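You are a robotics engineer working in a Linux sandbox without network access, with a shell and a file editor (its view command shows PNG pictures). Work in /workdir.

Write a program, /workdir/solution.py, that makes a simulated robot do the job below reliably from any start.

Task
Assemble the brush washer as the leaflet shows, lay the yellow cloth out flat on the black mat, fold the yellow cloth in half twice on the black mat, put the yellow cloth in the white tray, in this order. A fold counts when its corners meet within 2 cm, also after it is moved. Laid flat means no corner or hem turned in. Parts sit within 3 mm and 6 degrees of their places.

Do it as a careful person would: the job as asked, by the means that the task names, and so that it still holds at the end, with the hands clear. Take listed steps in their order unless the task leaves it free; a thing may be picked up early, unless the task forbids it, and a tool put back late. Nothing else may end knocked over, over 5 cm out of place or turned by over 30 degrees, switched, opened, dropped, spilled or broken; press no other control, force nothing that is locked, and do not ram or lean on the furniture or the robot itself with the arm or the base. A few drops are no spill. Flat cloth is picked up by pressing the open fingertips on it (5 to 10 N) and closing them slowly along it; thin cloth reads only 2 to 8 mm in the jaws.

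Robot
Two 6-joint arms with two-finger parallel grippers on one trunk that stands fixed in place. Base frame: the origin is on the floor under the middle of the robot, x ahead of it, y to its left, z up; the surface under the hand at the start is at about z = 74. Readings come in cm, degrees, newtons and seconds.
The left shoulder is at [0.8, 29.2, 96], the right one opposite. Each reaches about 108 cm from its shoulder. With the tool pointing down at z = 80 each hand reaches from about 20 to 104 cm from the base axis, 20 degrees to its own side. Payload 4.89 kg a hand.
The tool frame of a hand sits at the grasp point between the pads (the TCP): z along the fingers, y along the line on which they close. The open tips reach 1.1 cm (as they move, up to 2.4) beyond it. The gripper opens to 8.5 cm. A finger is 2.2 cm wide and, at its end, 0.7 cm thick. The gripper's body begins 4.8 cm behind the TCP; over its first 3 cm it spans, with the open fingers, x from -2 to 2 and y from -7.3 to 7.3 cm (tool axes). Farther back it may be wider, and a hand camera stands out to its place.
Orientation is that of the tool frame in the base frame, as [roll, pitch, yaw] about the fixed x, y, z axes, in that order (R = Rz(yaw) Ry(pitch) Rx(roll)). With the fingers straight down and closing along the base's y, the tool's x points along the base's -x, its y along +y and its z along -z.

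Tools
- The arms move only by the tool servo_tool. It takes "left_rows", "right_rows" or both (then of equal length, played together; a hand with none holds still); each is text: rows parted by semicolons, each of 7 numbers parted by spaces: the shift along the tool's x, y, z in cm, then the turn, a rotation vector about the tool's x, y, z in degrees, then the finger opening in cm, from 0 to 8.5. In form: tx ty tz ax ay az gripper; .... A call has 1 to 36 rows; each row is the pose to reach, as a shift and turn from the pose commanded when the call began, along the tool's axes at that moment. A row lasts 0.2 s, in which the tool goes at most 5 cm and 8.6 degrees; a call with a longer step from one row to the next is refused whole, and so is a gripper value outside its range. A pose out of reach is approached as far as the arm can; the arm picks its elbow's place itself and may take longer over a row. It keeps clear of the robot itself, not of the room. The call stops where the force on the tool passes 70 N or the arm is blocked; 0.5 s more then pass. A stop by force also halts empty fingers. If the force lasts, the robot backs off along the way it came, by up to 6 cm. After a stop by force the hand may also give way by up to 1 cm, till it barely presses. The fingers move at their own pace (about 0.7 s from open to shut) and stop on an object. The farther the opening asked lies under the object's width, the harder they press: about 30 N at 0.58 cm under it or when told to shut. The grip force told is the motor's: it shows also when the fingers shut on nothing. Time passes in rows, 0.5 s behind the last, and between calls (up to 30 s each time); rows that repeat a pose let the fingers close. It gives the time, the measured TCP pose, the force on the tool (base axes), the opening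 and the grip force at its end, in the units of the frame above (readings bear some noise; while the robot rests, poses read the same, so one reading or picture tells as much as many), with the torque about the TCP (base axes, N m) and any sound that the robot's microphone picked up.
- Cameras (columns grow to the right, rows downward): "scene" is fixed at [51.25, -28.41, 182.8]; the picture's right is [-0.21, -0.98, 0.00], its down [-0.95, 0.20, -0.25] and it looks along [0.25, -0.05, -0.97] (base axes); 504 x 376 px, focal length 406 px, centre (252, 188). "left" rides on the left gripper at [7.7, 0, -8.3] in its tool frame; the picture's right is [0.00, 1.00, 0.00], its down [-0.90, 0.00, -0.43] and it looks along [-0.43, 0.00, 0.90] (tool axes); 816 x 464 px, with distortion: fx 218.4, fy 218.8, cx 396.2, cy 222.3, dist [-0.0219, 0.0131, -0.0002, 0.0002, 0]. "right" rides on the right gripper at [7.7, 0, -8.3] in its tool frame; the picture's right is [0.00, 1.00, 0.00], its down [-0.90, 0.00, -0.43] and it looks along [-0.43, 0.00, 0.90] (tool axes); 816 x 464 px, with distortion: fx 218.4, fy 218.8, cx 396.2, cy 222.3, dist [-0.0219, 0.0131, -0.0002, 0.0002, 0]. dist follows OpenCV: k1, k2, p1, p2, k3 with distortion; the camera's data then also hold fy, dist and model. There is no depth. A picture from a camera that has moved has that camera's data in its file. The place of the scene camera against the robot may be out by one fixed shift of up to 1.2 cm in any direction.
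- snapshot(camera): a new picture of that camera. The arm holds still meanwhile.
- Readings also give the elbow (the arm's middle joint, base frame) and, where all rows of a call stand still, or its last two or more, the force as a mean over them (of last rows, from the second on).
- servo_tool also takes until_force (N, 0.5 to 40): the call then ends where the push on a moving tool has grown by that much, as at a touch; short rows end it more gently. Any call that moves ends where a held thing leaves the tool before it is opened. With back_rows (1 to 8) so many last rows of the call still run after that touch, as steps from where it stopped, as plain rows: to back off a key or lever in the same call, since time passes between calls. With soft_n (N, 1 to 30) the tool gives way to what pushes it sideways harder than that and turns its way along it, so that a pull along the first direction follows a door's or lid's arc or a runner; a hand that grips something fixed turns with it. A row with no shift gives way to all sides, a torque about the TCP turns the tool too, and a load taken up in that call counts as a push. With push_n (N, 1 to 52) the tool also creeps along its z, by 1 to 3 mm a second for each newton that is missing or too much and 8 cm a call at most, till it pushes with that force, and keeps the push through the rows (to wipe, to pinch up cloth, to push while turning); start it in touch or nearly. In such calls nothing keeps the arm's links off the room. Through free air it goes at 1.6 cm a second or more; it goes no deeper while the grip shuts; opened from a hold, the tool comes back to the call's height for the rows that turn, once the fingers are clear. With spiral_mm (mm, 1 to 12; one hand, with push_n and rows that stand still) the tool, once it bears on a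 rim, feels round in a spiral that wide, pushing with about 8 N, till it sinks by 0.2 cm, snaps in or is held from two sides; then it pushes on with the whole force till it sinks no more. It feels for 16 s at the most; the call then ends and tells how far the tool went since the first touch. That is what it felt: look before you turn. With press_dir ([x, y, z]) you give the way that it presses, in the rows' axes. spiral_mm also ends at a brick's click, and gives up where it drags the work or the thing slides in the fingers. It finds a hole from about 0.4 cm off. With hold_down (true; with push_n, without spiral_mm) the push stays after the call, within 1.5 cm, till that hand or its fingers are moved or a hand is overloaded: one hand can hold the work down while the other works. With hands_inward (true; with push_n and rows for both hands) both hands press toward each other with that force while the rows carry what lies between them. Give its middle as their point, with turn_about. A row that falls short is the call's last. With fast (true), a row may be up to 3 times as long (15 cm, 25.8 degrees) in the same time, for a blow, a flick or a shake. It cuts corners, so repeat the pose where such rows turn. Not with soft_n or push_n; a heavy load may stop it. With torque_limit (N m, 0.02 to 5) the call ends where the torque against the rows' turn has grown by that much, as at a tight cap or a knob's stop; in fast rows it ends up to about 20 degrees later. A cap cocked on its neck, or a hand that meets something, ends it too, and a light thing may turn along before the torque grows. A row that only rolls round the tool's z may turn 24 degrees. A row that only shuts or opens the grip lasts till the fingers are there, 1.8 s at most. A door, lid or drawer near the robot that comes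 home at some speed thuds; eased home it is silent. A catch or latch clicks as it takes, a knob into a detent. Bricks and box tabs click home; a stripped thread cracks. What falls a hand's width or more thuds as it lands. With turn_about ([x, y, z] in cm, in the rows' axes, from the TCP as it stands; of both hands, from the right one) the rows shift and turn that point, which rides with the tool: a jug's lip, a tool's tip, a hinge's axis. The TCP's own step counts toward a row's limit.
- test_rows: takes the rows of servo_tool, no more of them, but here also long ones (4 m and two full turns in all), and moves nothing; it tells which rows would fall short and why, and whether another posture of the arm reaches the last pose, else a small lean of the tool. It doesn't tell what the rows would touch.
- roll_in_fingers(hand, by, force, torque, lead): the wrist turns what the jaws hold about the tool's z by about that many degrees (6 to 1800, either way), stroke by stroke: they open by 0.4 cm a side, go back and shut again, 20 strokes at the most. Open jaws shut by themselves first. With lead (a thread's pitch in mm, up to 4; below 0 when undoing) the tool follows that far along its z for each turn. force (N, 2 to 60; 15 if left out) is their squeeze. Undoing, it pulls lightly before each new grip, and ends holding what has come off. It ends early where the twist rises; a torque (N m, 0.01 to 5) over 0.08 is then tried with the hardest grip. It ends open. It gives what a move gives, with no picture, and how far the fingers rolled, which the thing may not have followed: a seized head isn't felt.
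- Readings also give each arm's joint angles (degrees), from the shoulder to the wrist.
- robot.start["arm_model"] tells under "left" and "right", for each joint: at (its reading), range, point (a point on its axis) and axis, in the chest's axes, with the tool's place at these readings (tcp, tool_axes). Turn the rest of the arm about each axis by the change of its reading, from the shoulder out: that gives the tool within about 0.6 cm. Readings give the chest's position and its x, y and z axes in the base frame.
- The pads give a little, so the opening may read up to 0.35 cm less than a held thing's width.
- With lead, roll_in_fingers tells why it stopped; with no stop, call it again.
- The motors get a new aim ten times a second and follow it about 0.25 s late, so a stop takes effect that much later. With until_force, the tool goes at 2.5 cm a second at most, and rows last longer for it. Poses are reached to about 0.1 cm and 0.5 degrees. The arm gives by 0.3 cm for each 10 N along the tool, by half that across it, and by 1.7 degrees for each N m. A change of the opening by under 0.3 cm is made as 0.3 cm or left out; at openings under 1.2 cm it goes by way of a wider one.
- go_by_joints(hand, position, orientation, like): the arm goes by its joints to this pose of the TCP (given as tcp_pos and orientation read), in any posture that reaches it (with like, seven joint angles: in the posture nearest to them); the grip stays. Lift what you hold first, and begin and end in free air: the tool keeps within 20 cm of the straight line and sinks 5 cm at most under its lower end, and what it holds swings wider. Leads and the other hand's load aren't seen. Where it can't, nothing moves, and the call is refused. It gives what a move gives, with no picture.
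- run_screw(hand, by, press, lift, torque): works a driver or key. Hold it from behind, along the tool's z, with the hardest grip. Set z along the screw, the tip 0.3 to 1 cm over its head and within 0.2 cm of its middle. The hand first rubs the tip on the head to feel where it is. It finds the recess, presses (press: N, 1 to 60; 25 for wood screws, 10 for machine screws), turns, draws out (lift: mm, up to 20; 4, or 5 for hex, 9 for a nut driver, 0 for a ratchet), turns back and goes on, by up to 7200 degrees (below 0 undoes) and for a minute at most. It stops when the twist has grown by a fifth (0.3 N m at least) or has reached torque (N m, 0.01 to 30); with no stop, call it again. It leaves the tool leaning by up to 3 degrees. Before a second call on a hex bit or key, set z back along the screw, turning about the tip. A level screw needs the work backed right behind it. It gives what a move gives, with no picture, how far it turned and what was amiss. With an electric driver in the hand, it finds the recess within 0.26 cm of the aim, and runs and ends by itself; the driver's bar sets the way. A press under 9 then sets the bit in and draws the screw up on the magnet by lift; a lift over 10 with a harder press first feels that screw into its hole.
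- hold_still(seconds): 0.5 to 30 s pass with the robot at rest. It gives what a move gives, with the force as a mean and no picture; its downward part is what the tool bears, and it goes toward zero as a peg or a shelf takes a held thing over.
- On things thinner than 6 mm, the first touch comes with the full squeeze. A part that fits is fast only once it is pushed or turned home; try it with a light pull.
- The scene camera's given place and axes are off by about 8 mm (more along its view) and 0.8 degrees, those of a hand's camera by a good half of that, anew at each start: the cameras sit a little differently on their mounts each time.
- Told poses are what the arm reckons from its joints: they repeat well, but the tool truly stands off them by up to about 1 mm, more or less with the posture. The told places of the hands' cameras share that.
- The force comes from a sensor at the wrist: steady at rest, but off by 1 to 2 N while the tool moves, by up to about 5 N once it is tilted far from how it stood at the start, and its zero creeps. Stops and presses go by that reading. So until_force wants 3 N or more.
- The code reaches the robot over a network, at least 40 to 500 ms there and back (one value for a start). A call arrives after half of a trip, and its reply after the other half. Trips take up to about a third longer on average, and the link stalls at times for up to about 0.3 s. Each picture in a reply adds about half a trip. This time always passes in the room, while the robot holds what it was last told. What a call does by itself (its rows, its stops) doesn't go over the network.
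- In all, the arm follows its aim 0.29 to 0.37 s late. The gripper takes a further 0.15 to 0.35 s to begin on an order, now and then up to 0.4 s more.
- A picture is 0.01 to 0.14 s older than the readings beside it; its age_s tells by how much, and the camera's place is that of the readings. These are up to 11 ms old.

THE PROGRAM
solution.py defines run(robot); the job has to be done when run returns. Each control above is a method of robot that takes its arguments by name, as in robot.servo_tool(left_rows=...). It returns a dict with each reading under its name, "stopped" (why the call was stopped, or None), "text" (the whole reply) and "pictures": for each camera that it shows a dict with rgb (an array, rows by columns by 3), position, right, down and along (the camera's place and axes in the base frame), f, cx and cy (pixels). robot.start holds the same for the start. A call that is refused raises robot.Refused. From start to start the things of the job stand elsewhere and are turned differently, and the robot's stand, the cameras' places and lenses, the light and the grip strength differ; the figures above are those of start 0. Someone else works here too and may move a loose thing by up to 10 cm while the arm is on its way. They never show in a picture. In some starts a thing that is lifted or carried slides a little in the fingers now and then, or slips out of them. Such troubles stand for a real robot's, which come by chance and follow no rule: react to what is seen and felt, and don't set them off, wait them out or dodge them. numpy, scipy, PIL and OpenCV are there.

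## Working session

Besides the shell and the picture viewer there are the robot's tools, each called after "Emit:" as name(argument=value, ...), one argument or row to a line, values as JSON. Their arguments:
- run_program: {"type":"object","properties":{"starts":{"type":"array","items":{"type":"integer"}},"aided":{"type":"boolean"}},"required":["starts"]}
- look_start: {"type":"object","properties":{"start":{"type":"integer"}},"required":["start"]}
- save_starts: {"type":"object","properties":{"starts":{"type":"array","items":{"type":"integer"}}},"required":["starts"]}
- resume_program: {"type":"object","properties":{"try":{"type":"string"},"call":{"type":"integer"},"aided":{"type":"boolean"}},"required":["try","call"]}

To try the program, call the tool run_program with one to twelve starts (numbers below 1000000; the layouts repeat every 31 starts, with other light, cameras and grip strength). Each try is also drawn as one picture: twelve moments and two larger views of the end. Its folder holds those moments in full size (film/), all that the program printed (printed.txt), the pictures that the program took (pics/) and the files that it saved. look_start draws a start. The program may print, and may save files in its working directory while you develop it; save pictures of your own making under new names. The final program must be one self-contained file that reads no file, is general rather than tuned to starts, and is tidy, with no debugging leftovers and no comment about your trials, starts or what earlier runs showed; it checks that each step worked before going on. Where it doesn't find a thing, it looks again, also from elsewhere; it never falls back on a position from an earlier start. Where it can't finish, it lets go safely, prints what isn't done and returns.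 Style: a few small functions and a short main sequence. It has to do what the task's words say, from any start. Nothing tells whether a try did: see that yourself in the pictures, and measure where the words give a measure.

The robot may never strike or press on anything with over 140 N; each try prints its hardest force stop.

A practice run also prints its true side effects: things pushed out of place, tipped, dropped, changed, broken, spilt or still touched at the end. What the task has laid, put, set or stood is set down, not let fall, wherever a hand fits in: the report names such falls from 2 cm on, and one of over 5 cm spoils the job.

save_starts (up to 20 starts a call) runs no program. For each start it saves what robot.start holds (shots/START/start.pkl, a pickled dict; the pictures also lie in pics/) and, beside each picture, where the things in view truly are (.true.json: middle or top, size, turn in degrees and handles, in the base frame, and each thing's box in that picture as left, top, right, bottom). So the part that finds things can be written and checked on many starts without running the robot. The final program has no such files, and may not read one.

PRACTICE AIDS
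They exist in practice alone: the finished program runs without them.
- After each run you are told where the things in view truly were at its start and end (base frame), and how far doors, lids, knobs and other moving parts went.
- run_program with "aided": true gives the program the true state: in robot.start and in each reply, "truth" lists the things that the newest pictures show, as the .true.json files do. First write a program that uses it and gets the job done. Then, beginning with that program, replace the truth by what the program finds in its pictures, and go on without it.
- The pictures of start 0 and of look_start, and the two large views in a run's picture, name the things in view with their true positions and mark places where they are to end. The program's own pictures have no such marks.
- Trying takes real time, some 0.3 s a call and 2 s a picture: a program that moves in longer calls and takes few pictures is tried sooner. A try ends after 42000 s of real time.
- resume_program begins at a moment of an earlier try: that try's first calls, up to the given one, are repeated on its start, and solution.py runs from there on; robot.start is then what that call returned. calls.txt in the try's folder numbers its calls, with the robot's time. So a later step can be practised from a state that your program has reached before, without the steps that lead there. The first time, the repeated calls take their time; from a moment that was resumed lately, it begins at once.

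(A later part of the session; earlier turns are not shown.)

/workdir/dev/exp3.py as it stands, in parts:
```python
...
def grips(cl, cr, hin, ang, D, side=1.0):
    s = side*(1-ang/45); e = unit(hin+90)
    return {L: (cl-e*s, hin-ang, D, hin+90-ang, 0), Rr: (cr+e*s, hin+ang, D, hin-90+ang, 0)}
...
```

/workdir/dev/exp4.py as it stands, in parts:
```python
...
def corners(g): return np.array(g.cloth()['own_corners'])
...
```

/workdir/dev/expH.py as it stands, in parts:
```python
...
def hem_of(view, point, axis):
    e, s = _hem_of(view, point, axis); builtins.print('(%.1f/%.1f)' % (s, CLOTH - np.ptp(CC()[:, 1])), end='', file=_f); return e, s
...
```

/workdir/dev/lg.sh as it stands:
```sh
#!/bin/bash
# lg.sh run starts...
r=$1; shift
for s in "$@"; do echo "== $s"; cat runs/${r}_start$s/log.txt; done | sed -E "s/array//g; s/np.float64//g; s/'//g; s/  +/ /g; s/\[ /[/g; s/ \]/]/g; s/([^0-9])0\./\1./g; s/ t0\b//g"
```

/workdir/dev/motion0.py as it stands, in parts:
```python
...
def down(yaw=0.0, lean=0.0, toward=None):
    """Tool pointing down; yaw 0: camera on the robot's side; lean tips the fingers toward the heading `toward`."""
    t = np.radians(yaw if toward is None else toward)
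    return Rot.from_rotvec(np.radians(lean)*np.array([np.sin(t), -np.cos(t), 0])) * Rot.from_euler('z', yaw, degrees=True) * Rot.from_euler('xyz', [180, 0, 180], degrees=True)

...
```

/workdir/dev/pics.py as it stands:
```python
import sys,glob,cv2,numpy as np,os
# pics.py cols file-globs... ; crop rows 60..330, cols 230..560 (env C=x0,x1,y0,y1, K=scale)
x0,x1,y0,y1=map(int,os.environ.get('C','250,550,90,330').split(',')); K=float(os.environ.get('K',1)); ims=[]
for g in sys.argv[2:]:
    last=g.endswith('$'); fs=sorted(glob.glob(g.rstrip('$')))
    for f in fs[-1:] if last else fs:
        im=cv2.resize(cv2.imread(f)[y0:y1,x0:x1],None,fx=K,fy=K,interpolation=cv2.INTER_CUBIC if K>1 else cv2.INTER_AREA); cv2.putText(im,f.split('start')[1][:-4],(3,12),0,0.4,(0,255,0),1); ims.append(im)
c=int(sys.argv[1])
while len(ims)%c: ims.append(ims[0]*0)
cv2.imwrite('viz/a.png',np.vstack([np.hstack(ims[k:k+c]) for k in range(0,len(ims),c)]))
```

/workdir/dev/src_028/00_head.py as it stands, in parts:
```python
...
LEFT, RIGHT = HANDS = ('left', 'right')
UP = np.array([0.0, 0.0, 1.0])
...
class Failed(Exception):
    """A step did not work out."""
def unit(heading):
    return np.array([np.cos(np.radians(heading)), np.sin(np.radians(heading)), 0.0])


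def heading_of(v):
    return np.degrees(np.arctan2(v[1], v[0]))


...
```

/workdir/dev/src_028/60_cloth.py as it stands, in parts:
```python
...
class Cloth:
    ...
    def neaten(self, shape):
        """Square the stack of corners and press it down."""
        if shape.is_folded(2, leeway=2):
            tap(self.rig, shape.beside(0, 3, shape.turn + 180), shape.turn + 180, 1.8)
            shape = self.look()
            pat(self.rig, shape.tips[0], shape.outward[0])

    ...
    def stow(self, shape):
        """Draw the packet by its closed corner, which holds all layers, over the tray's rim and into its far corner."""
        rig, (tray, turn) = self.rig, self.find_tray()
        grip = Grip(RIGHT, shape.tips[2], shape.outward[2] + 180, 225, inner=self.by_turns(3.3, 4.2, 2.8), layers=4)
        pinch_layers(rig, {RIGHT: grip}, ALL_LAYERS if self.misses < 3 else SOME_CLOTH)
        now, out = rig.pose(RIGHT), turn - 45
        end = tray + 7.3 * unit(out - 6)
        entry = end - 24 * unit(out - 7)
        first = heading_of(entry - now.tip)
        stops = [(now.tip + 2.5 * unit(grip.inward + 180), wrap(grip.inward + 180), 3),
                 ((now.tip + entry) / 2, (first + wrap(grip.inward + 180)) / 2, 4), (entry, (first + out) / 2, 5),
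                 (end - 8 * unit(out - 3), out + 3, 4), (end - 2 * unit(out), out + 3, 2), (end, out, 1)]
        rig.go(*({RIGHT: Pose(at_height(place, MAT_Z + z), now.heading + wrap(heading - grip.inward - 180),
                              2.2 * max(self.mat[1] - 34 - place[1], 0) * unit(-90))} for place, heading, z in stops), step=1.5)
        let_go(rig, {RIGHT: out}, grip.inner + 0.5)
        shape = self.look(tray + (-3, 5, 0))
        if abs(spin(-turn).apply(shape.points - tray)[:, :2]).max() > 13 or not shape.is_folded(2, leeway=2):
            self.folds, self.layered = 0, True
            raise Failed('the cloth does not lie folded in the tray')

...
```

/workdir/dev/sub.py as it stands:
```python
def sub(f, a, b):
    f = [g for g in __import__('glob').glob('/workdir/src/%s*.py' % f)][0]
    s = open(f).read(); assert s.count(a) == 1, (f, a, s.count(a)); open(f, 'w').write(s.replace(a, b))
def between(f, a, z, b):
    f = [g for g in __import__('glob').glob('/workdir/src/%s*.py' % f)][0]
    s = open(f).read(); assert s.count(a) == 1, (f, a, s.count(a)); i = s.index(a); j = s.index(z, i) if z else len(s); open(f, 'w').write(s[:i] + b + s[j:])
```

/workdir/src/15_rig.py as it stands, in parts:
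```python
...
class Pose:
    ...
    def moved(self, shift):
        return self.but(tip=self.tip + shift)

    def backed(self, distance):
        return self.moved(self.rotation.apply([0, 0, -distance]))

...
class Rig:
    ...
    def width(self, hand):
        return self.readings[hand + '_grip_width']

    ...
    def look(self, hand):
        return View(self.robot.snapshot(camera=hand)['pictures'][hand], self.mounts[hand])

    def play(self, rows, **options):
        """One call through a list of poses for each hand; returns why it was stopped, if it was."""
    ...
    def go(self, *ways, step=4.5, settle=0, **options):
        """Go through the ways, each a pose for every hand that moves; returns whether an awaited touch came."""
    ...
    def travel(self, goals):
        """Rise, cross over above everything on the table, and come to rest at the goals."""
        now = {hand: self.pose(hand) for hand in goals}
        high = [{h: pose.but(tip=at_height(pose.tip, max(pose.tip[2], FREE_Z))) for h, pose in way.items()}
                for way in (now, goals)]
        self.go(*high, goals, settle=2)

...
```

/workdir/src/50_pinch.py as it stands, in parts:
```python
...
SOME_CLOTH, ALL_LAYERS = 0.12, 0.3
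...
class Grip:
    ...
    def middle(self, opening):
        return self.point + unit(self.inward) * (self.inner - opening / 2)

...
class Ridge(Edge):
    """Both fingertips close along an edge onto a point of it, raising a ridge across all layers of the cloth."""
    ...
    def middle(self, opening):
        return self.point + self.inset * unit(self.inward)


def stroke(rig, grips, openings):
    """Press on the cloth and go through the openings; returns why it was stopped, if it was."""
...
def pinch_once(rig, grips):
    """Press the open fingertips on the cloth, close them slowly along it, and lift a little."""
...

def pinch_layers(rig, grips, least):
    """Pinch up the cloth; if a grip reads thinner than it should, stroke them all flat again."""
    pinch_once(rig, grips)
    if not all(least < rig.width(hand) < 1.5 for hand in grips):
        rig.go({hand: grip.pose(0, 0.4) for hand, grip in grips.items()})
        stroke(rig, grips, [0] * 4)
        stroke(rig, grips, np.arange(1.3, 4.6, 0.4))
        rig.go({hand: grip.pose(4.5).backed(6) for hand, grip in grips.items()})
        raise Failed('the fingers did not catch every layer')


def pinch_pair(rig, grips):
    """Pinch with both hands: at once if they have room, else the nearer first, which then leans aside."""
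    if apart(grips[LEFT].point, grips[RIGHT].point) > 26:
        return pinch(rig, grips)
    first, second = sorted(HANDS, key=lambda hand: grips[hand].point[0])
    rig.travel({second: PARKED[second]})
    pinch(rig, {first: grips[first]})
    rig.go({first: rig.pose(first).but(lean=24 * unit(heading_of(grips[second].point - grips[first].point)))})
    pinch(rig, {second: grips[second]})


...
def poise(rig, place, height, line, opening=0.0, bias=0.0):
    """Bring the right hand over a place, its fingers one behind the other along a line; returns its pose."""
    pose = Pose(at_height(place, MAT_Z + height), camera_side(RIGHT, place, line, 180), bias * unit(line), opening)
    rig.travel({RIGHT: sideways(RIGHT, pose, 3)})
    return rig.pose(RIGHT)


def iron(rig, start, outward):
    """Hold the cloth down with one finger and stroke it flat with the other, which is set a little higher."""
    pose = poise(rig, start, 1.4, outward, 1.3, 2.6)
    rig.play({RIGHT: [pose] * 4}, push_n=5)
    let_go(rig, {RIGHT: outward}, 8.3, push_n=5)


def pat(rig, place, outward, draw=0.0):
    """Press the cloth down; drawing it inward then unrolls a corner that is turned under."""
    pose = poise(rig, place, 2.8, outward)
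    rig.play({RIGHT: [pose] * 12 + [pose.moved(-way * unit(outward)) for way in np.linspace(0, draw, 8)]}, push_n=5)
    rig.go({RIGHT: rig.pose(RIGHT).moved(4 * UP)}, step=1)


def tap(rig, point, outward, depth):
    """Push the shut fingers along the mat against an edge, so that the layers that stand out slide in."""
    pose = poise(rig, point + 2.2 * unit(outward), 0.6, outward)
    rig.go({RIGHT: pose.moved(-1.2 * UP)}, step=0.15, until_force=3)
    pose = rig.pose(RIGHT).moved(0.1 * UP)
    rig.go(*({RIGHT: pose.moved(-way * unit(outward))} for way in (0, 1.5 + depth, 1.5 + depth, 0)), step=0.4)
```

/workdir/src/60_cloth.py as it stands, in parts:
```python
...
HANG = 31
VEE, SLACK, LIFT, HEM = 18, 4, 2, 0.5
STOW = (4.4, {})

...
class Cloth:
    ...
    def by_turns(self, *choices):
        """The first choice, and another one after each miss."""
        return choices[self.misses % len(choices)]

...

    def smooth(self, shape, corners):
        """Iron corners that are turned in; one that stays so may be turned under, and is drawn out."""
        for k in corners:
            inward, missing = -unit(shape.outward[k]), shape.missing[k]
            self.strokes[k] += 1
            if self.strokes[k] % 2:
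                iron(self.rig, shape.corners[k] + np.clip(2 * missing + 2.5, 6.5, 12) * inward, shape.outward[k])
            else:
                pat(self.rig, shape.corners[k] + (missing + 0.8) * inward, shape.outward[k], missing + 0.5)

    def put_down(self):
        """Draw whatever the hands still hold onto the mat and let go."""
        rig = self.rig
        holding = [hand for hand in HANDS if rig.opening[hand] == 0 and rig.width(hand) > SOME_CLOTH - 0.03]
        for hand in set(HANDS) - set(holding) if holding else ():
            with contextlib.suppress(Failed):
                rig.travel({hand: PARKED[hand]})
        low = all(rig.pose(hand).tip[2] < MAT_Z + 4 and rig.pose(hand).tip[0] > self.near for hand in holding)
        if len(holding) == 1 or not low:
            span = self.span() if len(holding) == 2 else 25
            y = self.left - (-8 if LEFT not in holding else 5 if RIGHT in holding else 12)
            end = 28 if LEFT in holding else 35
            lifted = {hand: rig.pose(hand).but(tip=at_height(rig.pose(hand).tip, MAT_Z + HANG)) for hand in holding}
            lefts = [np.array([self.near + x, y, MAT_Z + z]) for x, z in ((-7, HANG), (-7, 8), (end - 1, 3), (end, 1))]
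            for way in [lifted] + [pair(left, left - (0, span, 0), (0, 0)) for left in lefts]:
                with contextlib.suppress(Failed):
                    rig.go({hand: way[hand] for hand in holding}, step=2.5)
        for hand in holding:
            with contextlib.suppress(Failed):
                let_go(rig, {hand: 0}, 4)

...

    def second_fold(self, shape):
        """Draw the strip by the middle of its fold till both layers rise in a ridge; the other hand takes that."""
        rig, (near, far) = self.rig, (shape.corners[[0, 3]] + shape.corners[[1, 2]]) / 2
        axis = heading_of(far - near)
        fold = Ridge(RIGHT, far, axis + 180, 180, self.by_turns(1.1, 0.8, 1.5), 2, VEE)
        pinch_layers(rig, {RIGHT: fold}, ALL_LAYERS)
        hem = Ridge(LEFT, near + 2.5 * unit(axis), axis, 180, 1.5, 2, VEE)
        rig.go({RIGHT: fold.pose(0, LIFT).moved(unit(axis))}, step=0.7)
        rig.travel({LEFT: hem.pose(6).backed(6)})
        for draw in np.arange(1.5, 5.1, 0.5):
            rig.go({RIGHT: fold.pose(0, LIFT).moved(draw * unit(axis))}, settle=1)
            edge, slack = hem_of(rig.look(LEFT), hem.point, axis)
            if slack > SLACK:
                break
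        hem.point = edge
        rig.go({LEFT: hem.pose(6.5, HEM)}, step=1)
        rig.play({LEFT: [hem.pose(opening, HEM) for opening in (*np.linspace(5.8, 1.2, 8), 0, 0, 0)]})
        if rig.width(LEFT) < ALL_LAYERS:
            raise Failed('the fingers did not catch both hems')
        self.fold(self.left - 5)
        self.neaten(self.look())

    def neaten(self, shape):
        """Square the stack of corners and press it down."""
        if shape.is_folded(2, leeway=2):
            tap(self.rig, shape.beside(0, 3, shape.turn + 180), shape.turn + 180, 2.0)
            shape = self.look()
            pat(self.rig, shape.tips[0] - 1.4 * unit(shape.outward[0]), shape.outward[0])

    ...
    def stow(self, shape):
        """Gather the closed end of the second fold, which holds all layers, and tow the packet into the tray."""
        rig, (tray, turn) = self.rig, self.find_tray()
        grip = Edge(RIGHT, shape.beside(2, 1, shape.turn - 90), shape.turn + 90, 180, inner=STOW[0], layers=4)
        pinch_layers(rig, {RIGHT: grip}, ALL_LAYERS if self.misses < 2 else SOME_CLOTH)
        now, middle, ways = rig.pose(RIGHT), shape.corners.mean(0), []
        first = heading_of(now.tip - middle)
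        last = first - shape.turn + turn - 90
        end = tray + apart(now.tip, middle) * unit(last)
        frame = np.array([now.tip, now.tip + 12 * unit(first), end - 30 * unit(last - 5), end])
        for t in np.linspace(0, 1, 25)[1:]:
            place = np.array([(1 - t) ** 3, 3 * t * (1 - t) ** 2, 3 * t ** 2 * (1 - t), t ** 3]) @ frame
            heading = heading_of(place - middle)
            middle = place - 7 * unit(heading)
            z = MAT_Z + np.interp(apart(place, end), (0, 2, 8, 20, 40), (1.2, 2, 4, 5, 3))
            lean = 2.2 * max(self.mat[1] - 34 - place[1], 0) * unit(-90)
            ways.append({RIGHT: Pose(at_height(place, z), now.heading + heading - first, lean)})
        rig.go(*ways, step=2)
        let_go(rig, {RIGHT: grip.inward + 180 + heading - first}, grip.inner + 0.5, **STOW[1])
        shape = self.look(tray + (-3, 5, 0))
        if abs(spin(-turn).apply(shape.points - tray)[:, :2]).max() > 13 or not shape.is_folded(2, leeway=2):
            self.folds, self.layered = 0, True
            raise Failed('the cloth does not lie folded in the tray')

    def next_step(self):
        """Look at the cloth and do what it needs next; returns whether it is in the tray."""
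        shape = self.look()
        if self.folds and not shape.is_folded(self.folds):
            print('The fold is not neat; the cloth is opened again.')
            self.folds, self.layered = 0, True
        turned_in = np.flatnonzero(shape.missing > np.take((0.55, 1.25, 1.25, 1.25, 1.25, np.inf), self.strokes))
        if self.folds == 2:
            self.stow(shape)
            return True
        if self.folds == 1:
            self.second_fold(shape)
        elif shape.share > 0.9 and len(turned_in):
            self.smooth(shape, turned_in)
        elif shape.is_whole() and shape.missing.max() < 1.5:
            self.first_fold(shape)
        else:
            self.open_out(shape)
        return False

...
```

```bash
cd /workdir; cat > dev/f2.sh <<'E'
#!/bin/bash
# f2.sh run starts : from the strip on
r=$1; shift; for s in "$@"; do dev/lg.sh $r $s | grep -v 'iron\|find_tray\|laid\|STOP\| pat\|tap moved\|put_down\|FAILED' | awk '/PAIRS/{f=1} f||/==|SLACK|Trying|not neat/' | sed -E 's/look open [0-9.]+ share//; s/#[0-9]+ (t[0-9]+ )?//; s/SPREAD/S/; s/pinch_once/P/; s/ \([-0-9.]+:[-0-9.]+\)//; s/PAIRS.*//; s/sides //' | cut -c1-125 | tr '\n' '|' | sed -E 's/\|( ?\.[0-9]+ \[)/\n \1/g'; echo; done
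E
chmod +x dev/f2.sh; dev/f2.sh 029 2 3 4 6 13 14 20 24
```

```text
== 2|SLACK 2.2 .9 (4.4, {})
  .51 [29.8 14.5 29.8 15.2] z [.7 .4 .3 .9] |P r w.40|(1.1/2.0)(1.7/2.6)(2.3/3.2)ridge w.44 slack 6.2
  .25 [14.8 14.8 14.9 14.9] z [.4 1.5 1.3 .1] S 1.5 xy 1.1 x[.7 -.2 -.2 -.2] y[.4 -. -. -.3]
  .25 [15.2 15. 14.9 13.7] z [.2 1.5 1.4 .2] S 1.5 xy .8 x[-.1 .3 .2 -.4] y[.4 -. -. -.3]
  .25 [15.2 15. 14.9 13.8] z [.4 1.3 1.2 .4] S 1.1 xy .7 x[-. .2 .2 -.5] y[.2 -.1 . -.2]|P r w.40
  .24 [14.1 13.9 14.9 14.7] z [.5 1.5 1.5 .5] S 1.2 xy .6 x[.2 .1 -.2 -.1] y[.1 -.3 -. .3]|
== 3|SLACK 3.6 .9 (3.0, {})
  .51 [29.6 14.6 29.7 14.8] z [.2 1.3 .1 .2] |P r w.37|(1.1/1.7)(2.0/2.4)(2.3/2.9)(2.9/3.5)(3.3/4.1)(3.7/4.5)ridge w.47 slack 6.2
  .25 [14.9 14.6 14.6 14.8] z [.1 1.7 .1 .1] S 2.0 xy 1.5 x[.8 -.2 -.6 .] y[.3 -.2 -.2 .1]
  .25 [14.8 14.8 14.8 14.7] z [.1 1.9 .2 .1] S 1.9 xy .9 x[.4 .2 -.4 -.2] y[.3 -.2 -.1 .1]
  .25 [14.8 14.8 14.8 14.7] z [.1 1.9 .2 .1] S 1.9 xy .9 x[.4 .1 -.4 -.2] y[.2 -.1 -.1 .1]|P r w.25|Trying again: the fingers did not catch every layer
  .24 [15.7 13.8 13.7 15.1] z [.2 1.7 .2 .2] S 2.5 xy 2.0 x[.3 .5 -.5 -.2] y[.9 -1.1 -.2 .6]|P r w.37
  .25 [14.3 13.4 15.2 16.6] z [.5 1.9 .5 .4] S 2.7 xy 2.2 x[1. -1.2 -.7 .8] y[-.1 -.5 .4 .4]|
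== 4|SLACK 2.2 1.6 (4.4, {push_n: 5})
  .52 [30.4 14.8 29.4 14.9] z [1. 1.3 .1 .9] |P r w.40|(.8/2.0)(1.5/2.6)(2.1/3.4)(2.8/4.0)ridge w.44 slack 5.9
  .26 [15.3 14.7 14.7 15.1] z [.3 2.3 .8 .1] S 2.4 xy 1.0 x[.4 .4 -.5 -.2] y[.3 .1 .2 -.5]
  .26 [15.5 14.9 14.8 14.7] z [.1 2.6 .8 .1] S 2.8 xy 1.3 x[-.2 .8 -.1 -.4] y[.3 . .1 -.5]
  .26 [15.5 15. 14.8 14.7] z [.2 1.9 .5 .1] S 2.4 xy 1.5 x[-. .8 -.1 -.5] y[.2 .3 . -.5]|P r w.56
  .25 [14.8 14.2 15. 14.8] z [.5 2.1 1. .5] S 2.1 xy 1.3 x[.3 .2 -.1 -.3] y[.2 -.8 .3 .4]|
== 6|SLACK 3.6 1.6 (4.4, {})
  .51 [30. 14.8 29. 15.] z [1.4 .9 .1 .9] |P r w.49|(1.4/2.6)(1.8/3.1)(2.5/3.7)(3.0/4.3)(3.5/4.8)(4.0/5.4)ridge w.41 slack 6.5
  .26 [15.1 14.8 14.6 14.9] z [.1 2. .9 .1] S 2.2 xy 1.8 x[.8 . -.9 .1] y[.5 -.2 -. -.1]
  .26 [15.1 14.7 14.7 15.] z [.2 2.4 .8 .1] S 2.4 xy 1.4 x[.6 -.1 -.7 .3] y[.5 -.3 -.1 -.2]
  .26 [15. 14.7 14.7 15.] z [.1 1.4 .5 .1] S 1.7 xy 1.5 x[.8 -.2 -.6 -.1] y[.4 -.2 -.2 -.1]|P r w.52
  .25 [14.5 13.8 15.4 15.7] z [.3 1.8 1.2 .5] S 1.9 xy 1.3 x[.8 -.4 -.4 .2] y[-.2 -.4 .3 .2]|
== 13|SLACK 3.6 .9 (4.4, {push_n: 5})
  .52 [29.6 15.1 29.6 14.8] z [1.5 1.2 .1 .9] |P r w.47|(.8/1.7)(1.7/2.5)(2.6/3.0)(3.1/3.6)(3.7/4.2)ridge w.45 slack 6.3
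  .25 [14.9 14.7 14.7 14.7] z [.1 2.2 1.3 .1] S 2.2 xy 1.3 x[.6 .3 -.7 -.2] y[.3 -.2 .2 -.4]
  .26 [15. 14.7 14.8 14.9] z [.1 2.2 1.5 .1] S 2.3 xy 1.0 x[. .6 -.4 -.3] y[.3 -. .1 -.3]
  .26 [15.1 14.8 14.7 14.8] z [.1 1.6 .9 .1] S 1.8 xy 1.0 x[.2 .6 -.4 -.3] y[.1 . .1 -.2]|P r w.65
  .25 [14.7 14.2 15. 14.8] z [.3 2.1 1.2 .4] S 2.1 xy 1.2 x[.4 -. -.1 -.1] y[.2 -.8 .4 .3]|
== 14|SLACK 2.2 1.6 (4.4, {})
  .51 [30. 14.7 29.4 14.9] z [.3 1.1 .9 .9] |P r w.44|(1.4/2.3)(2.1/2.9)(2.7/3.4)ridge w.40 slack 6.2
  .26 [15. 14.7 14.8 15.3] z [.3 1.8 1.8 .1] S 2.3 xy 1.6 x[.4 .5 -.4 -.6] y[.6 .3 -.2 -.7]
  .26 [15.2 15.2 14.8 14.7] z [.2 2. 2.2 .1] S 2.8 xy 2.0 x[-. .6 -. -.5] y[.7 .6 -.4 -1.]
  .26 [15.1 15. 14.9 15.] z [.2 1.5 1.6 .1] S 2.3 xy 1.8 x[.2 .7 -.3 -.7] y[.5 .5 -.3 -.6]|P r w.56
  .25 [14.7 14. 15.4 15.1] z [.4 1.9 1.7 .3] S 2.3 xy 1.7 x[.5 .3 -.3 -.6] y[-. -.8 .3 .6]|
== 20|SLACK 3.6 1.6 (3.0, {})
  .52 [29.9 14.8 29.5 14.9] z [2.7 1.1 .1 2.3] |P r w.45|(.0/3.2)(1.3/3.4)(2.1/4.0)(2.8/4.4)(3.7/4.9)ridge w.45 slack 6.2
  .26 [15.3 14.8 14.7 15.] z [1.1 3.1 1.6 .6] S 2.5 xy 1.1 x[.4 .2 -.5 -.1] y[.2 -.3 .5 -.2]
  .26 [15.5 15. 14.7 14.5] z [1.1 3. 1.5 .8] S 2.2 xy .8 x[.1 -.1 .1 -.1] y[-.1 -. .4 -.3]
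  .25 [15. 14.9 14.8 14.7] z [.1 .4 .1 .1] S 1.0 xy 1.0 x[.3 . -.1 -.4] y[.2 .3 .1 -.5]|P r w.53
  .25 [14.7 13.5 15.3 15.8] z [.7 1.8 1.1 .6] S 1.6 xy 1.3 x[.8 -.4 -.5 .2] y[-.1 -.2 . .1]|
== 24|SLACK 3.6 .9 (4.4, {})
  .52 [30.1 15. 29.6 14.8] z [1.4 1. .1 .9] |P r w.40|(1.7/2.0)(2.2/2.6)(2.7/3.2)(3.2/3.8)(3.7/4.3)ridge w.43 slack 6.1
  .26 [15.2 14.9 14.8 14.8] z [.1 2. .9 .1] S 2.0 xy 1.1 x[.5 . -.6 .] y[.3 -.1 .3 -.4]
  .26 [15.4 15. 14.8 14.7] z [.1 1.7 .9 .1] S 1.7 xy .9 x[.4 .1 -.4 -.2] y[.2 . -.1 -.2]
  .26 [15.2 14.9 14.8 14.8] z [.1 1.4 .6 .1] S 1.4 xy .8 x[.5 .1 -.4 -.2] y[.2 .1 -. -.2]|P r w.65
  .25 [14.7 13.5 15.3 15.1] z [.3 1.9 1. .3] S 1.9 xy 1.0 x[.2 .1 -.1 -.2] y[-.2 -.6 .4 .3]|
```

```bash
cd /workdir; cat > dev/all.sh <<'E'
#!/bin/bash
r=$1; shift; for s in "$@"; do dev/lg.sh $r $s | grep -v 'find_tray\|laid\|STOP.*left the tool\|put_down\|FAILED\|tap moved' | sed -E 's/look open//; s/ t[0-9]+//; s/SPREAD/S/; s/ true \[[^]]*\]//; s/pinch_once/P/; s/ \([-0-9.]+:[-0-9.]+\)//g; s/PAIRS.*//; s/sides //; s/share //; s/^#[0-9]+ (P|iron|pat|spread|fetch)/~\1/' | cut -c1-135 | tr '\n' '|' | sed -E 's/\|([^~])/\n\1/g'; echo; done
E
chmod +x dev/all.sh; dev/all.sh 029 10 21 25 30
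```

```text
== 10
SLACK 2.2 .9 (3.0, {})
#24  .31 .32 z [.1 .1 .1 .1]|~P l w.28 c3[-.3 . .1]|~P r w.40 c2[.4 .1 -.2]|~spread 
#50  .96 .98 [29.6 29.1 28.4 29.8] miss [.2 .4 1.3 1.3] z [.1 .4 1.1 1.4] [0 1 2 3]|~iron |~iron 
#62  .97 1.00 [29.5 29.2 28.8 29.7] miss [.1 .4 .1 .6] z [.1 .4 1.7 .2] [0 1 2 3]|~P l w.28 
 r w.20
#80  .50 .51 [30.2 14.7 29.2 14.7] z [1.3 .7 .1 .9] |~P r w.40
(1.2/1.3)(2.3/2.0)#98 ridge w.40 slack 5.8
#106  .27 .26 [15.3 14.8 14.6 14.8] z [.3 1.6 .6 .1] S 2.0 xy 2.0 x[.8 -.1 -.9 .3] y[.8 -.3 -.2 -.2]
#112  .26 .26 [14.9 14.9 14.9 14.7] z [.1 1.4 .2 .1] S 1.7 xy 1.3 x[.4 -.2 -.5 .2] y[.7 -.3 -.3 -.1]|~pat 
#117  .27 .26 [14.9 15. 14.8 14.8] z [.2 1. .2 .1] S 1.6 xy 1.6 x[.5 -.1 -.5 .2] y[.7 -.3 -.4 .]|~P r w.24
Trying again: the fingers did not catch every layer
#138  .26 .25 [16.2 14.3 12.9 15.4] z [.2 1.1 .6 .2] S 2.4 xy 2.3 x[.5 . -.7 .1] y[1.1 -1.1 -.4 .4]
The fold is not neat; the cloth is opened again.|~P r w.40 c3[-. 1.4 -.8] c1[1.4 .2 .9] c2[1.9 .2 .2] c0[. 4.3 -1.]
#161  .30 .30 z [.4 1.5 2.1 1.7]|~P r w.24|~fetch 
CAPPED|
== 21
SLACK 2.2 .9 (4.4, {push_n: 5})
#24  .33 .34 z [.1 .1 .1 .1]|~P r w.21 c3[. .2 .2]|~fetch 
#39  .45 .45 z [.6 1. .1 .5]|~P l w.23 c3[.5 .2 1.3]|~P r w.21 c2[-.7 .1 .2]|~spread 
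#67  .97 1.01 [29.2 29.4 29.9 29.9] miss [.2 .3 1. 1.8] z [.1 1.2 1.5 1.3] [0 1 2 3]|~iron |~iron 
#81  .98 1.02 [29.3 29.5 29.8 29.9] miss [.3 .3 .2 .9] z [.1 1.2 1.3 .3] [0 1 2 3]|~P l w.28 
 r w.23
#101  .50 .51 [30.2 14.8 29.2 14.8] z [1.4 1.4 .1 .9] |~P r w.37
#118 ridge w.85 slack 5.9
#126  .27 .26 [16.1 14.7 14.3 15.4] z [.1 2.1 .8 .1] S 3.5 xy 3.4 x[1.9 .1 -1.1 -.8] y[1.2 -.6 -.3 -.3]
#132  .27 .26 [16.1 14.8 14.3 15.] z [.1 1.7 1. .1] S 3.2 xy 3.2 x[1.8 -.2 -.7 -.9] y[1.2 -.3 -.4 -.4]|~pat 
#137  .27 .26 [16.1 14.9 14.3 14.9] z [.1 1.4 .7 .1] S 3.2 xy 3.1 x[1.9 -.3 -.8 -.8] y[1.1 -.3 -.5 -.3]
The fold is not neat; the cloth is opened again.|~P r w.37 c2[.6 .2 -1.] c1[.3 .9 -.8] c3[.3 4.1 -.9] c0[-2.3 3.7 -1.3]
#159  .51 .51 z [.1 2.5 3. .2]|~P r w.23 c3[-2.9 -3.6 -1.2]|~P l w.23 c0[.2 .1 .1]|~spread 
CAPPED|
== 25
SLACK 2.2 1.6 (3.0, {})
#24  .31 .32 z [.1 .1 .1 .2]|~P r w.21 c3[.3 -. .]|~fetch 
#39  .41 .42 z [.4 .3 .1 .6]|~P l w.28 c3[.2 -.1 .7]|~P r w.24 c2[4.9 1.6 -.]|~spread 
#70  .77 .79 z [.3 .9 1.3 1.]|~P l w.17 c0[.5 .1 .8] 
 r w.24 c3[.5 .1 1.6]|~spread 
#89  .99 1.02 [29.7 30.1 29.1 29.5] miss [.1 .2 1.6 .2] z [1. .2 .4 1.8] [1 2 3 0]|~iron 
#96  .98 1.02 [29.6 29.8 29.4 29.8] miss [.1 .1 1.9 .1] z [.9 .2 .1 1.3] [1 2 3 0]|~pat 
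#101  .97 1.01 [29.7 29.8 29.2 29.8] miss [.1 .2 2.4 .1] z [.9 .2 .1 1.3] [1 2 3 0]|~iron 
#108  .97 1.01 [29.7 29.7 29.3 29.8] miss [.1 .2 2.1 .2] z [.9 .2 .1 1.3] [1 2 3 0]|~pat 
#113  .97 1.01 [29.8 29.8 29.3 29.8] miss [.2 .1 2.6 .1] z [.9 .2 .1 1.3] [1 2 3 0]|~iron 
#122  .98 1.01 [29.3 29.7 29.4 29.8] miss [.2 -.3 2.1 .3] z [.9 .2 .1 .8] [1 2 3 0]|~P l w.21 c1[-.6 .1 1.6] 
 r w.17 c0[.8 . 1.]|~spread 
#141  1.00 1.02 [29.8 30. 29.1 30.] miss [.2 1. .4 .1] z [.3 1. 1.6 1.1] [2 3 0 1]|~iron 
#148  1.00 1.02 [29.8 29.7 29.1 30.] miss [.2 1.1 .2 .2] z [.3 .1 1.5 1.1] [2 3 0 1]|~P l w.24 
 r w.28
#168  .51 .52 [29.9 15. 29.4 14.9] z [.1 .1 1. .6] |~P r w.38
(2.3/2.5)#183 ridge w1.15 slack 4.1
#191  .27 .27 [16.5 14.6 14.4 15.5] z [.1 .6 .1 1.] S 3.3 xy 3.3 x[-1.5 1. 1.1 -.6] y[-1. .8 1. -.7]
CAPPED|
== 30
SLACK 3.6 1.6 (4.4, {push_n: 5})
#24  .26 .27 z [.1 .1 .1 .2]|~P r w.23 c3[.6 -. .4]|~fetch 
#38  .34 .33 z [.1 1.9 .4 .3]|~P l w.33 c3[2.6 -.7 .8]|~P r w.20 c2[.9 -.1 2.4]|~spread 
#67  .74 .76 z [.5 1. 1. 1.5]|~P l w.20 c0[-.3 .1 .8] 
 r w.26 c3[-3.9 1.2 1.2]|~spread 
#87  .80 .81 z [1.6 .9 .3 1.3]|~P r w.23 c1[-.8 -. 1.5]|~fetch 
#103  .86 .88 [29.9 22.4 29.6 27.8] miss [.9 .2 -.7 .1] z [1.2 .1 1.9 1.2] [1 2 3 0]|~P l w.23 c1[-.2 .1 1.3] 
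 r w.17 c0[-.4 . 2.5]|~spread 
#124  .97 1.00 [29.4 29.3 29.3 29.4] miss [.2 1.6 .1 .] z [.2 1. .6 .9] [2 3 0 1]|~iron 
#131  .98 1.00 [29.6 29. 29.2 29.7] miss [.3 1.1 -. .1] z [.2 .2 .6 .9] [2 3 0 1]|~P l w.23 
 r w.23
#149  .51 .51 [29.5 15.1 29.5 14.4] z [.1 .1 1. .4] |~P r w.40
(1.8/2.3)(2.5/3.1)(3.0/3.6)(3.6/4.2)(4.0/4.9)#175 ridge w.99 slack 5.5
#183  .33 .31 [21.5 19.8 13.3 13.3] z [.6 . .1 .5] S 14.3 xy 14.3 x[-4.2 -4.1 4.2 4.] y[-5.2 -5.5 6.2 4.4]
CAPPED|
```

```bash
cd /workdir; C=290,510,110,290 K=1.1 python3 dev/pics.py 6 'runs/029_start21/*f2_l.jpg$' 'runs/029_start25/*f2_l.jpg$' 'runs/029_start30/*f2_l.jpg$' 'runs/029_start2/*f2_l.jpg$' 'runs/029_start3/*f2_l.jpg$' 'runs/029_start6/*f2_l.jpg$' 'runs/029_start21/*ridge_l.jpg' 'runs/029_start25/*ridge_l.jpg' 'runs/029_start30/*ridge_l.jpg' 'runs/029_start2/*ridge_l.jpg' 'runs/029_start3/*ridge_l.jpg' 'runs/029_start6/*ridge_l.jpg' 'runs/029_start30/*f2_l.jpg' 'runs/029_start4/*f2_l.jpg$'  && echo ok; grep -h 'ridge' runs/029_start21/log.txt
```

```text
ok
#118 ridge w0.85 slack 5.9
```

View /workdir/viz/a.png

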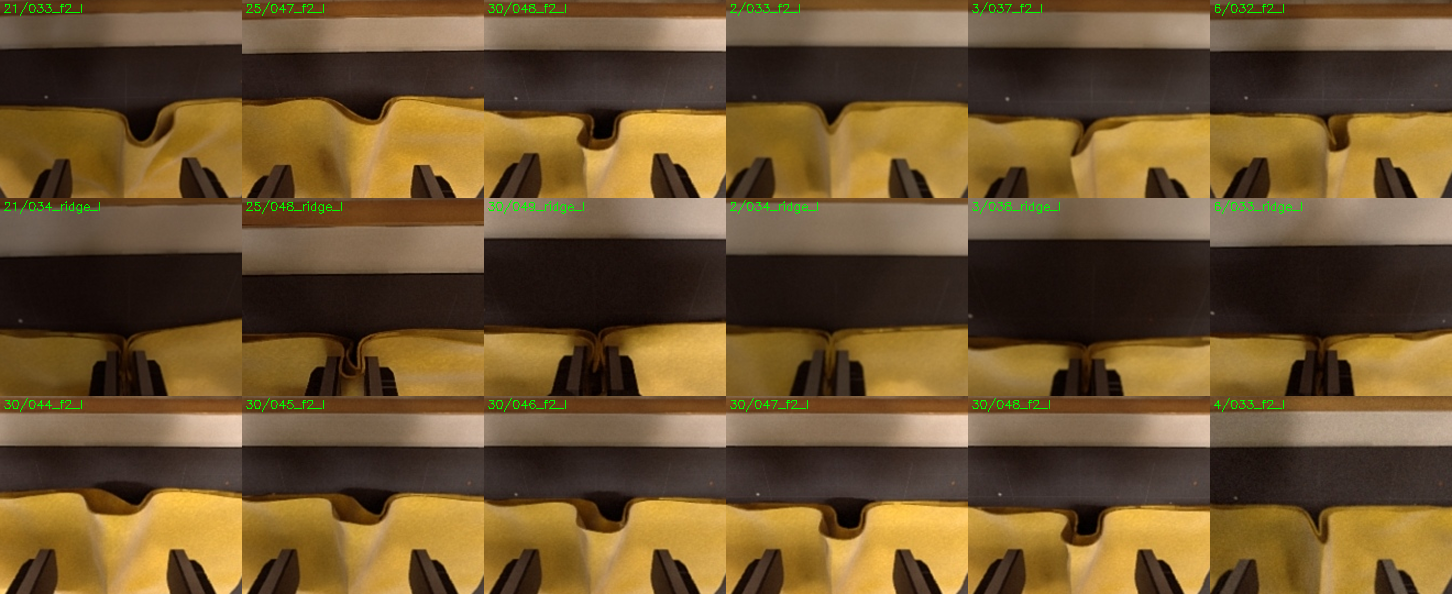

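```bash
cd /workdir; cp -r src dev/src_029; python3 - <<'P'
exec(open('/workdir/dev/sub.py').read())
between('50', "def pinch_layers(", "def pinch_pair", '''def unpinch(rig, grips):
    """Set the grips down and stroke what they hold flat again."""
    rig.go({hand: grip.pose(0, 0.4) for hand, grip in grips.items()})
    stroke(rig, grips, [0] * 4)
    stroke(rig, grips, np.arange(1.3, 5, 0.4))
    rig.go({hand: grip.pose(5).backed(6) for hand, grip in grips.items()})


def pinch_layers(rig, grips, least):
    """Pinch up the cloth, and undo it if a grip reads thinner than it should."""
    pinch_once(rig, grips)
    if not all(least < rig.width(hand) < 1.5 for hand in grips):
        unpinch(rig, grips)
        raise Failed('the fingers did not catch every layer')


''')
between('50', "def pat(", "def tap(", '''def pat(rig, corner, outward):
    """Press a raised corner down."""
    pose = poise(rig, corner - 1.4 * unit(outward), 3, outward)
    rig.play({RIGHT: [pose] * 16}, push_n=5)
    rig.go({RIGHT: rig.pose(RIGHT).moved(4 * UP)}, step=1)


''')
sub('60', "pat(self.rig, shape.tips[0] - 1.4 * unit(shape.outward[0]), shape.outward[0])", "pat(self.rig, shape.tips[0], shape.outward[0])")
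between('60', "    def smooth(", "    def put_down", '''    def smooth(self, shape, corners):
        """Iron corners that are turned in, beginning behind the flap."""
        for k in corners:
            self.strokes[k] += 1
            way = np.clip(2 * shape.missing[k] + 2.5, 6.5, 12)
            iron(self.rig, shape.corners[k] - way * unit(shape.outward[k]), shape.outward[k])

''')
sub('60', "(0.55, 1.25, 1.25, 1.25, 1.25, np.inf)", "(0.55, 1.25, np.inf)")
sub('60', "VEE, SLACK, LIFT, HEM = 18, 4, 2, 0.5\nSTOW = (4.4, {})", "VEE, GUIDE = 18, 0.3")
sub('60', "inner=STOW[0]", "inner=4.4")
sub('60', "grip.inner + 0.5, **STOW[1])", "grip.inner + 0.5)")
between('60', "    def second_fold(", "        self.fold(self.left - 5)", '''    def raise_ridge(self, fold, hem):
        """Draw the pinched strip on till a ridge rises across it; the left fingers keep its crest in the middle."""
        rig, ahead = self.rig, unit(hem.inward)
        rig.travel({LEFT: hem.pose(4).backed(6)})
        for way, step in ((0.4, 1.2), (1.8, 0.4)):
            hem.point = hem.point + way * ahead
            fold.point = fold.point + way * ahead
            rig.go({LEFT: hem.pose(4, GUIDE).moved(0.4 * ahead), RIGHT: fold.pose(0, 1.1)}, step=step, settle=1)
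        rig.go({LEFT: hem.pose(4).backed(6).moved(ahead)})
        for _ in range(6):
            hem.point, slack = hem_of(rig.look(LEFT), hem.point, hem.inward)
            if slack > 2.8:
                return
            fold.point = fold.point + 0.5 * ahead
            rig.go({RIGHT: fold.pose(0, 1.1)}, settle=1)

    def second_fold(self, shape):
        """Take the strip by the middle of its fold and, at the hems, by the ridge that runs out from there."""
        rig, (near, far) = self.rig, (shape.corners[[0, 3]] + shape.corners[[1, 2]]) / 2
        axis = heading_of(far - near)
        fold = Ridge(RIGHT, far, axis + 180, 180, self.by_turns(1.1, 0.8, 1.5), 2, VEE)
        hem = Ridge(LEFT, near, axis, 180, 1.5, 2, VEE)
        pinch_layers(rig, {RIGHT: fold}, ALL_LAYERS)
        self.raise_ridge(fold, hem)
        rig.go({LEFT: hem.pose(6.5, 3)}, {LEFT: hem.pose(6.5, 0.5)}, step=1)
        rig.play({LEFT: [hem.pose(opening, 0.5) for opening in (*np.linspace(5.8, 1.2, 8), 0, 0, 0)]})
        if not ALL_LAYERS < rig.width(LEFT) < 0.7:
            unpinch(rig, {LEFT: hem, RIGHT: fold})
            raise Failed('the fingers did not catch both hems in one crease')
''')
sub('60', "            raise Failed('the cloth does not lie folded in the tray')\n", "            raise Failed('the cloth does not lie folded in the tray')\n        with contextlib.suppress(Failed):\n            pat(rig, shape.tips[3], shape.outward[3])\n")
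P
cat dev/trA.py | cut -c1-220; for r in 010 011 023; do for f in runs/${r}_start*/log.txt runs/${r}_start*/printed.txt; do [ -f $f ] && grep -H -m3 'carry FAILED\|insert FAILED\|set_down FAILED' $f | cut -c1-150; done; done; dev/lg.sh 023 4 | sed -n '1,22p' | cut -c1-170
```

```text
trace(Washer, '__init__', lambda r, w, *a: [p.name for p in PARTS if p not in w.things])
trace(Washer, 'plan', lambda r, w, part, *a: (part.name, r[0][0], round(r[1].heading), round(np.linalg.norm(r[1].lean)), r[2]))
trace(Washer, 'pick', lambda r, w, part, hand, *a: (err(r), w.rig.width(hand)))
trace(Washer, 'search', lambda r, w, part, n: err(w.things[part]))
trace(Washer, 'relocate', lambda r, w, *a: err(w.things[BASE]))
TD = []
trace(Washer, 'touch_down', None); _td = Washer.touch_down
def _t(w, *a): TD.append(round(float(_td(w, *a)), 2)); return TD[-1]
Washer.touch_down = _t
trace(Washer, 'insert', lambda r, w, hand, thing, goal: 'rim-%.2f end-%.2f' % (TD[-2]-TD[-1], TD[-2]-w.bearing_height(hand)))
SUP = []; _rf = Washer.refit
def _r(w, *a): r = _rf(w, *a); SUP.append('%s%.2f' % (r[1][0].name[0], r[0])); return r
Washer.refit = _r
def _sup(): s = ' '.join(SUP); SUP.clear(); return s
trace(Washer, 'inspect', lambda r, w: err(w.things[BASE]) + ' ' + _sup())
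runs/011_start4/log.txt:#76 t198 insert FAILED the plate did not go home
== 4
HEM .6 DRAW 6.5 TAP (1.0, 1.2) FORCE False
Trying again: the plate has moved
 STOP #98 stopped in row 9 (left hand): the held thing left the tool; the commanded pose is now the measured one
Trying again: stopped in row 9 (left hand): the held thing left the tool; the commanded pose is now the measured one
Trying again: the rest has moved
Trying again: the rest was not gripped
Trying again: the rest was not gripped
Trying again: the rest has moved
Trying again: the rest was not gripped
Trying again: the rest has moved
Trying again: the rest has moved
Trying again: the rest was not gripped
Trying again: the rest has moved
Trying again: the rest has moved
The job is not done: the brush washer is not fully assembled
tank[.1 . .] 0 plate[.1 . .1] 0 rest[-19.33 -1.6 -2.35] -34 t90
```

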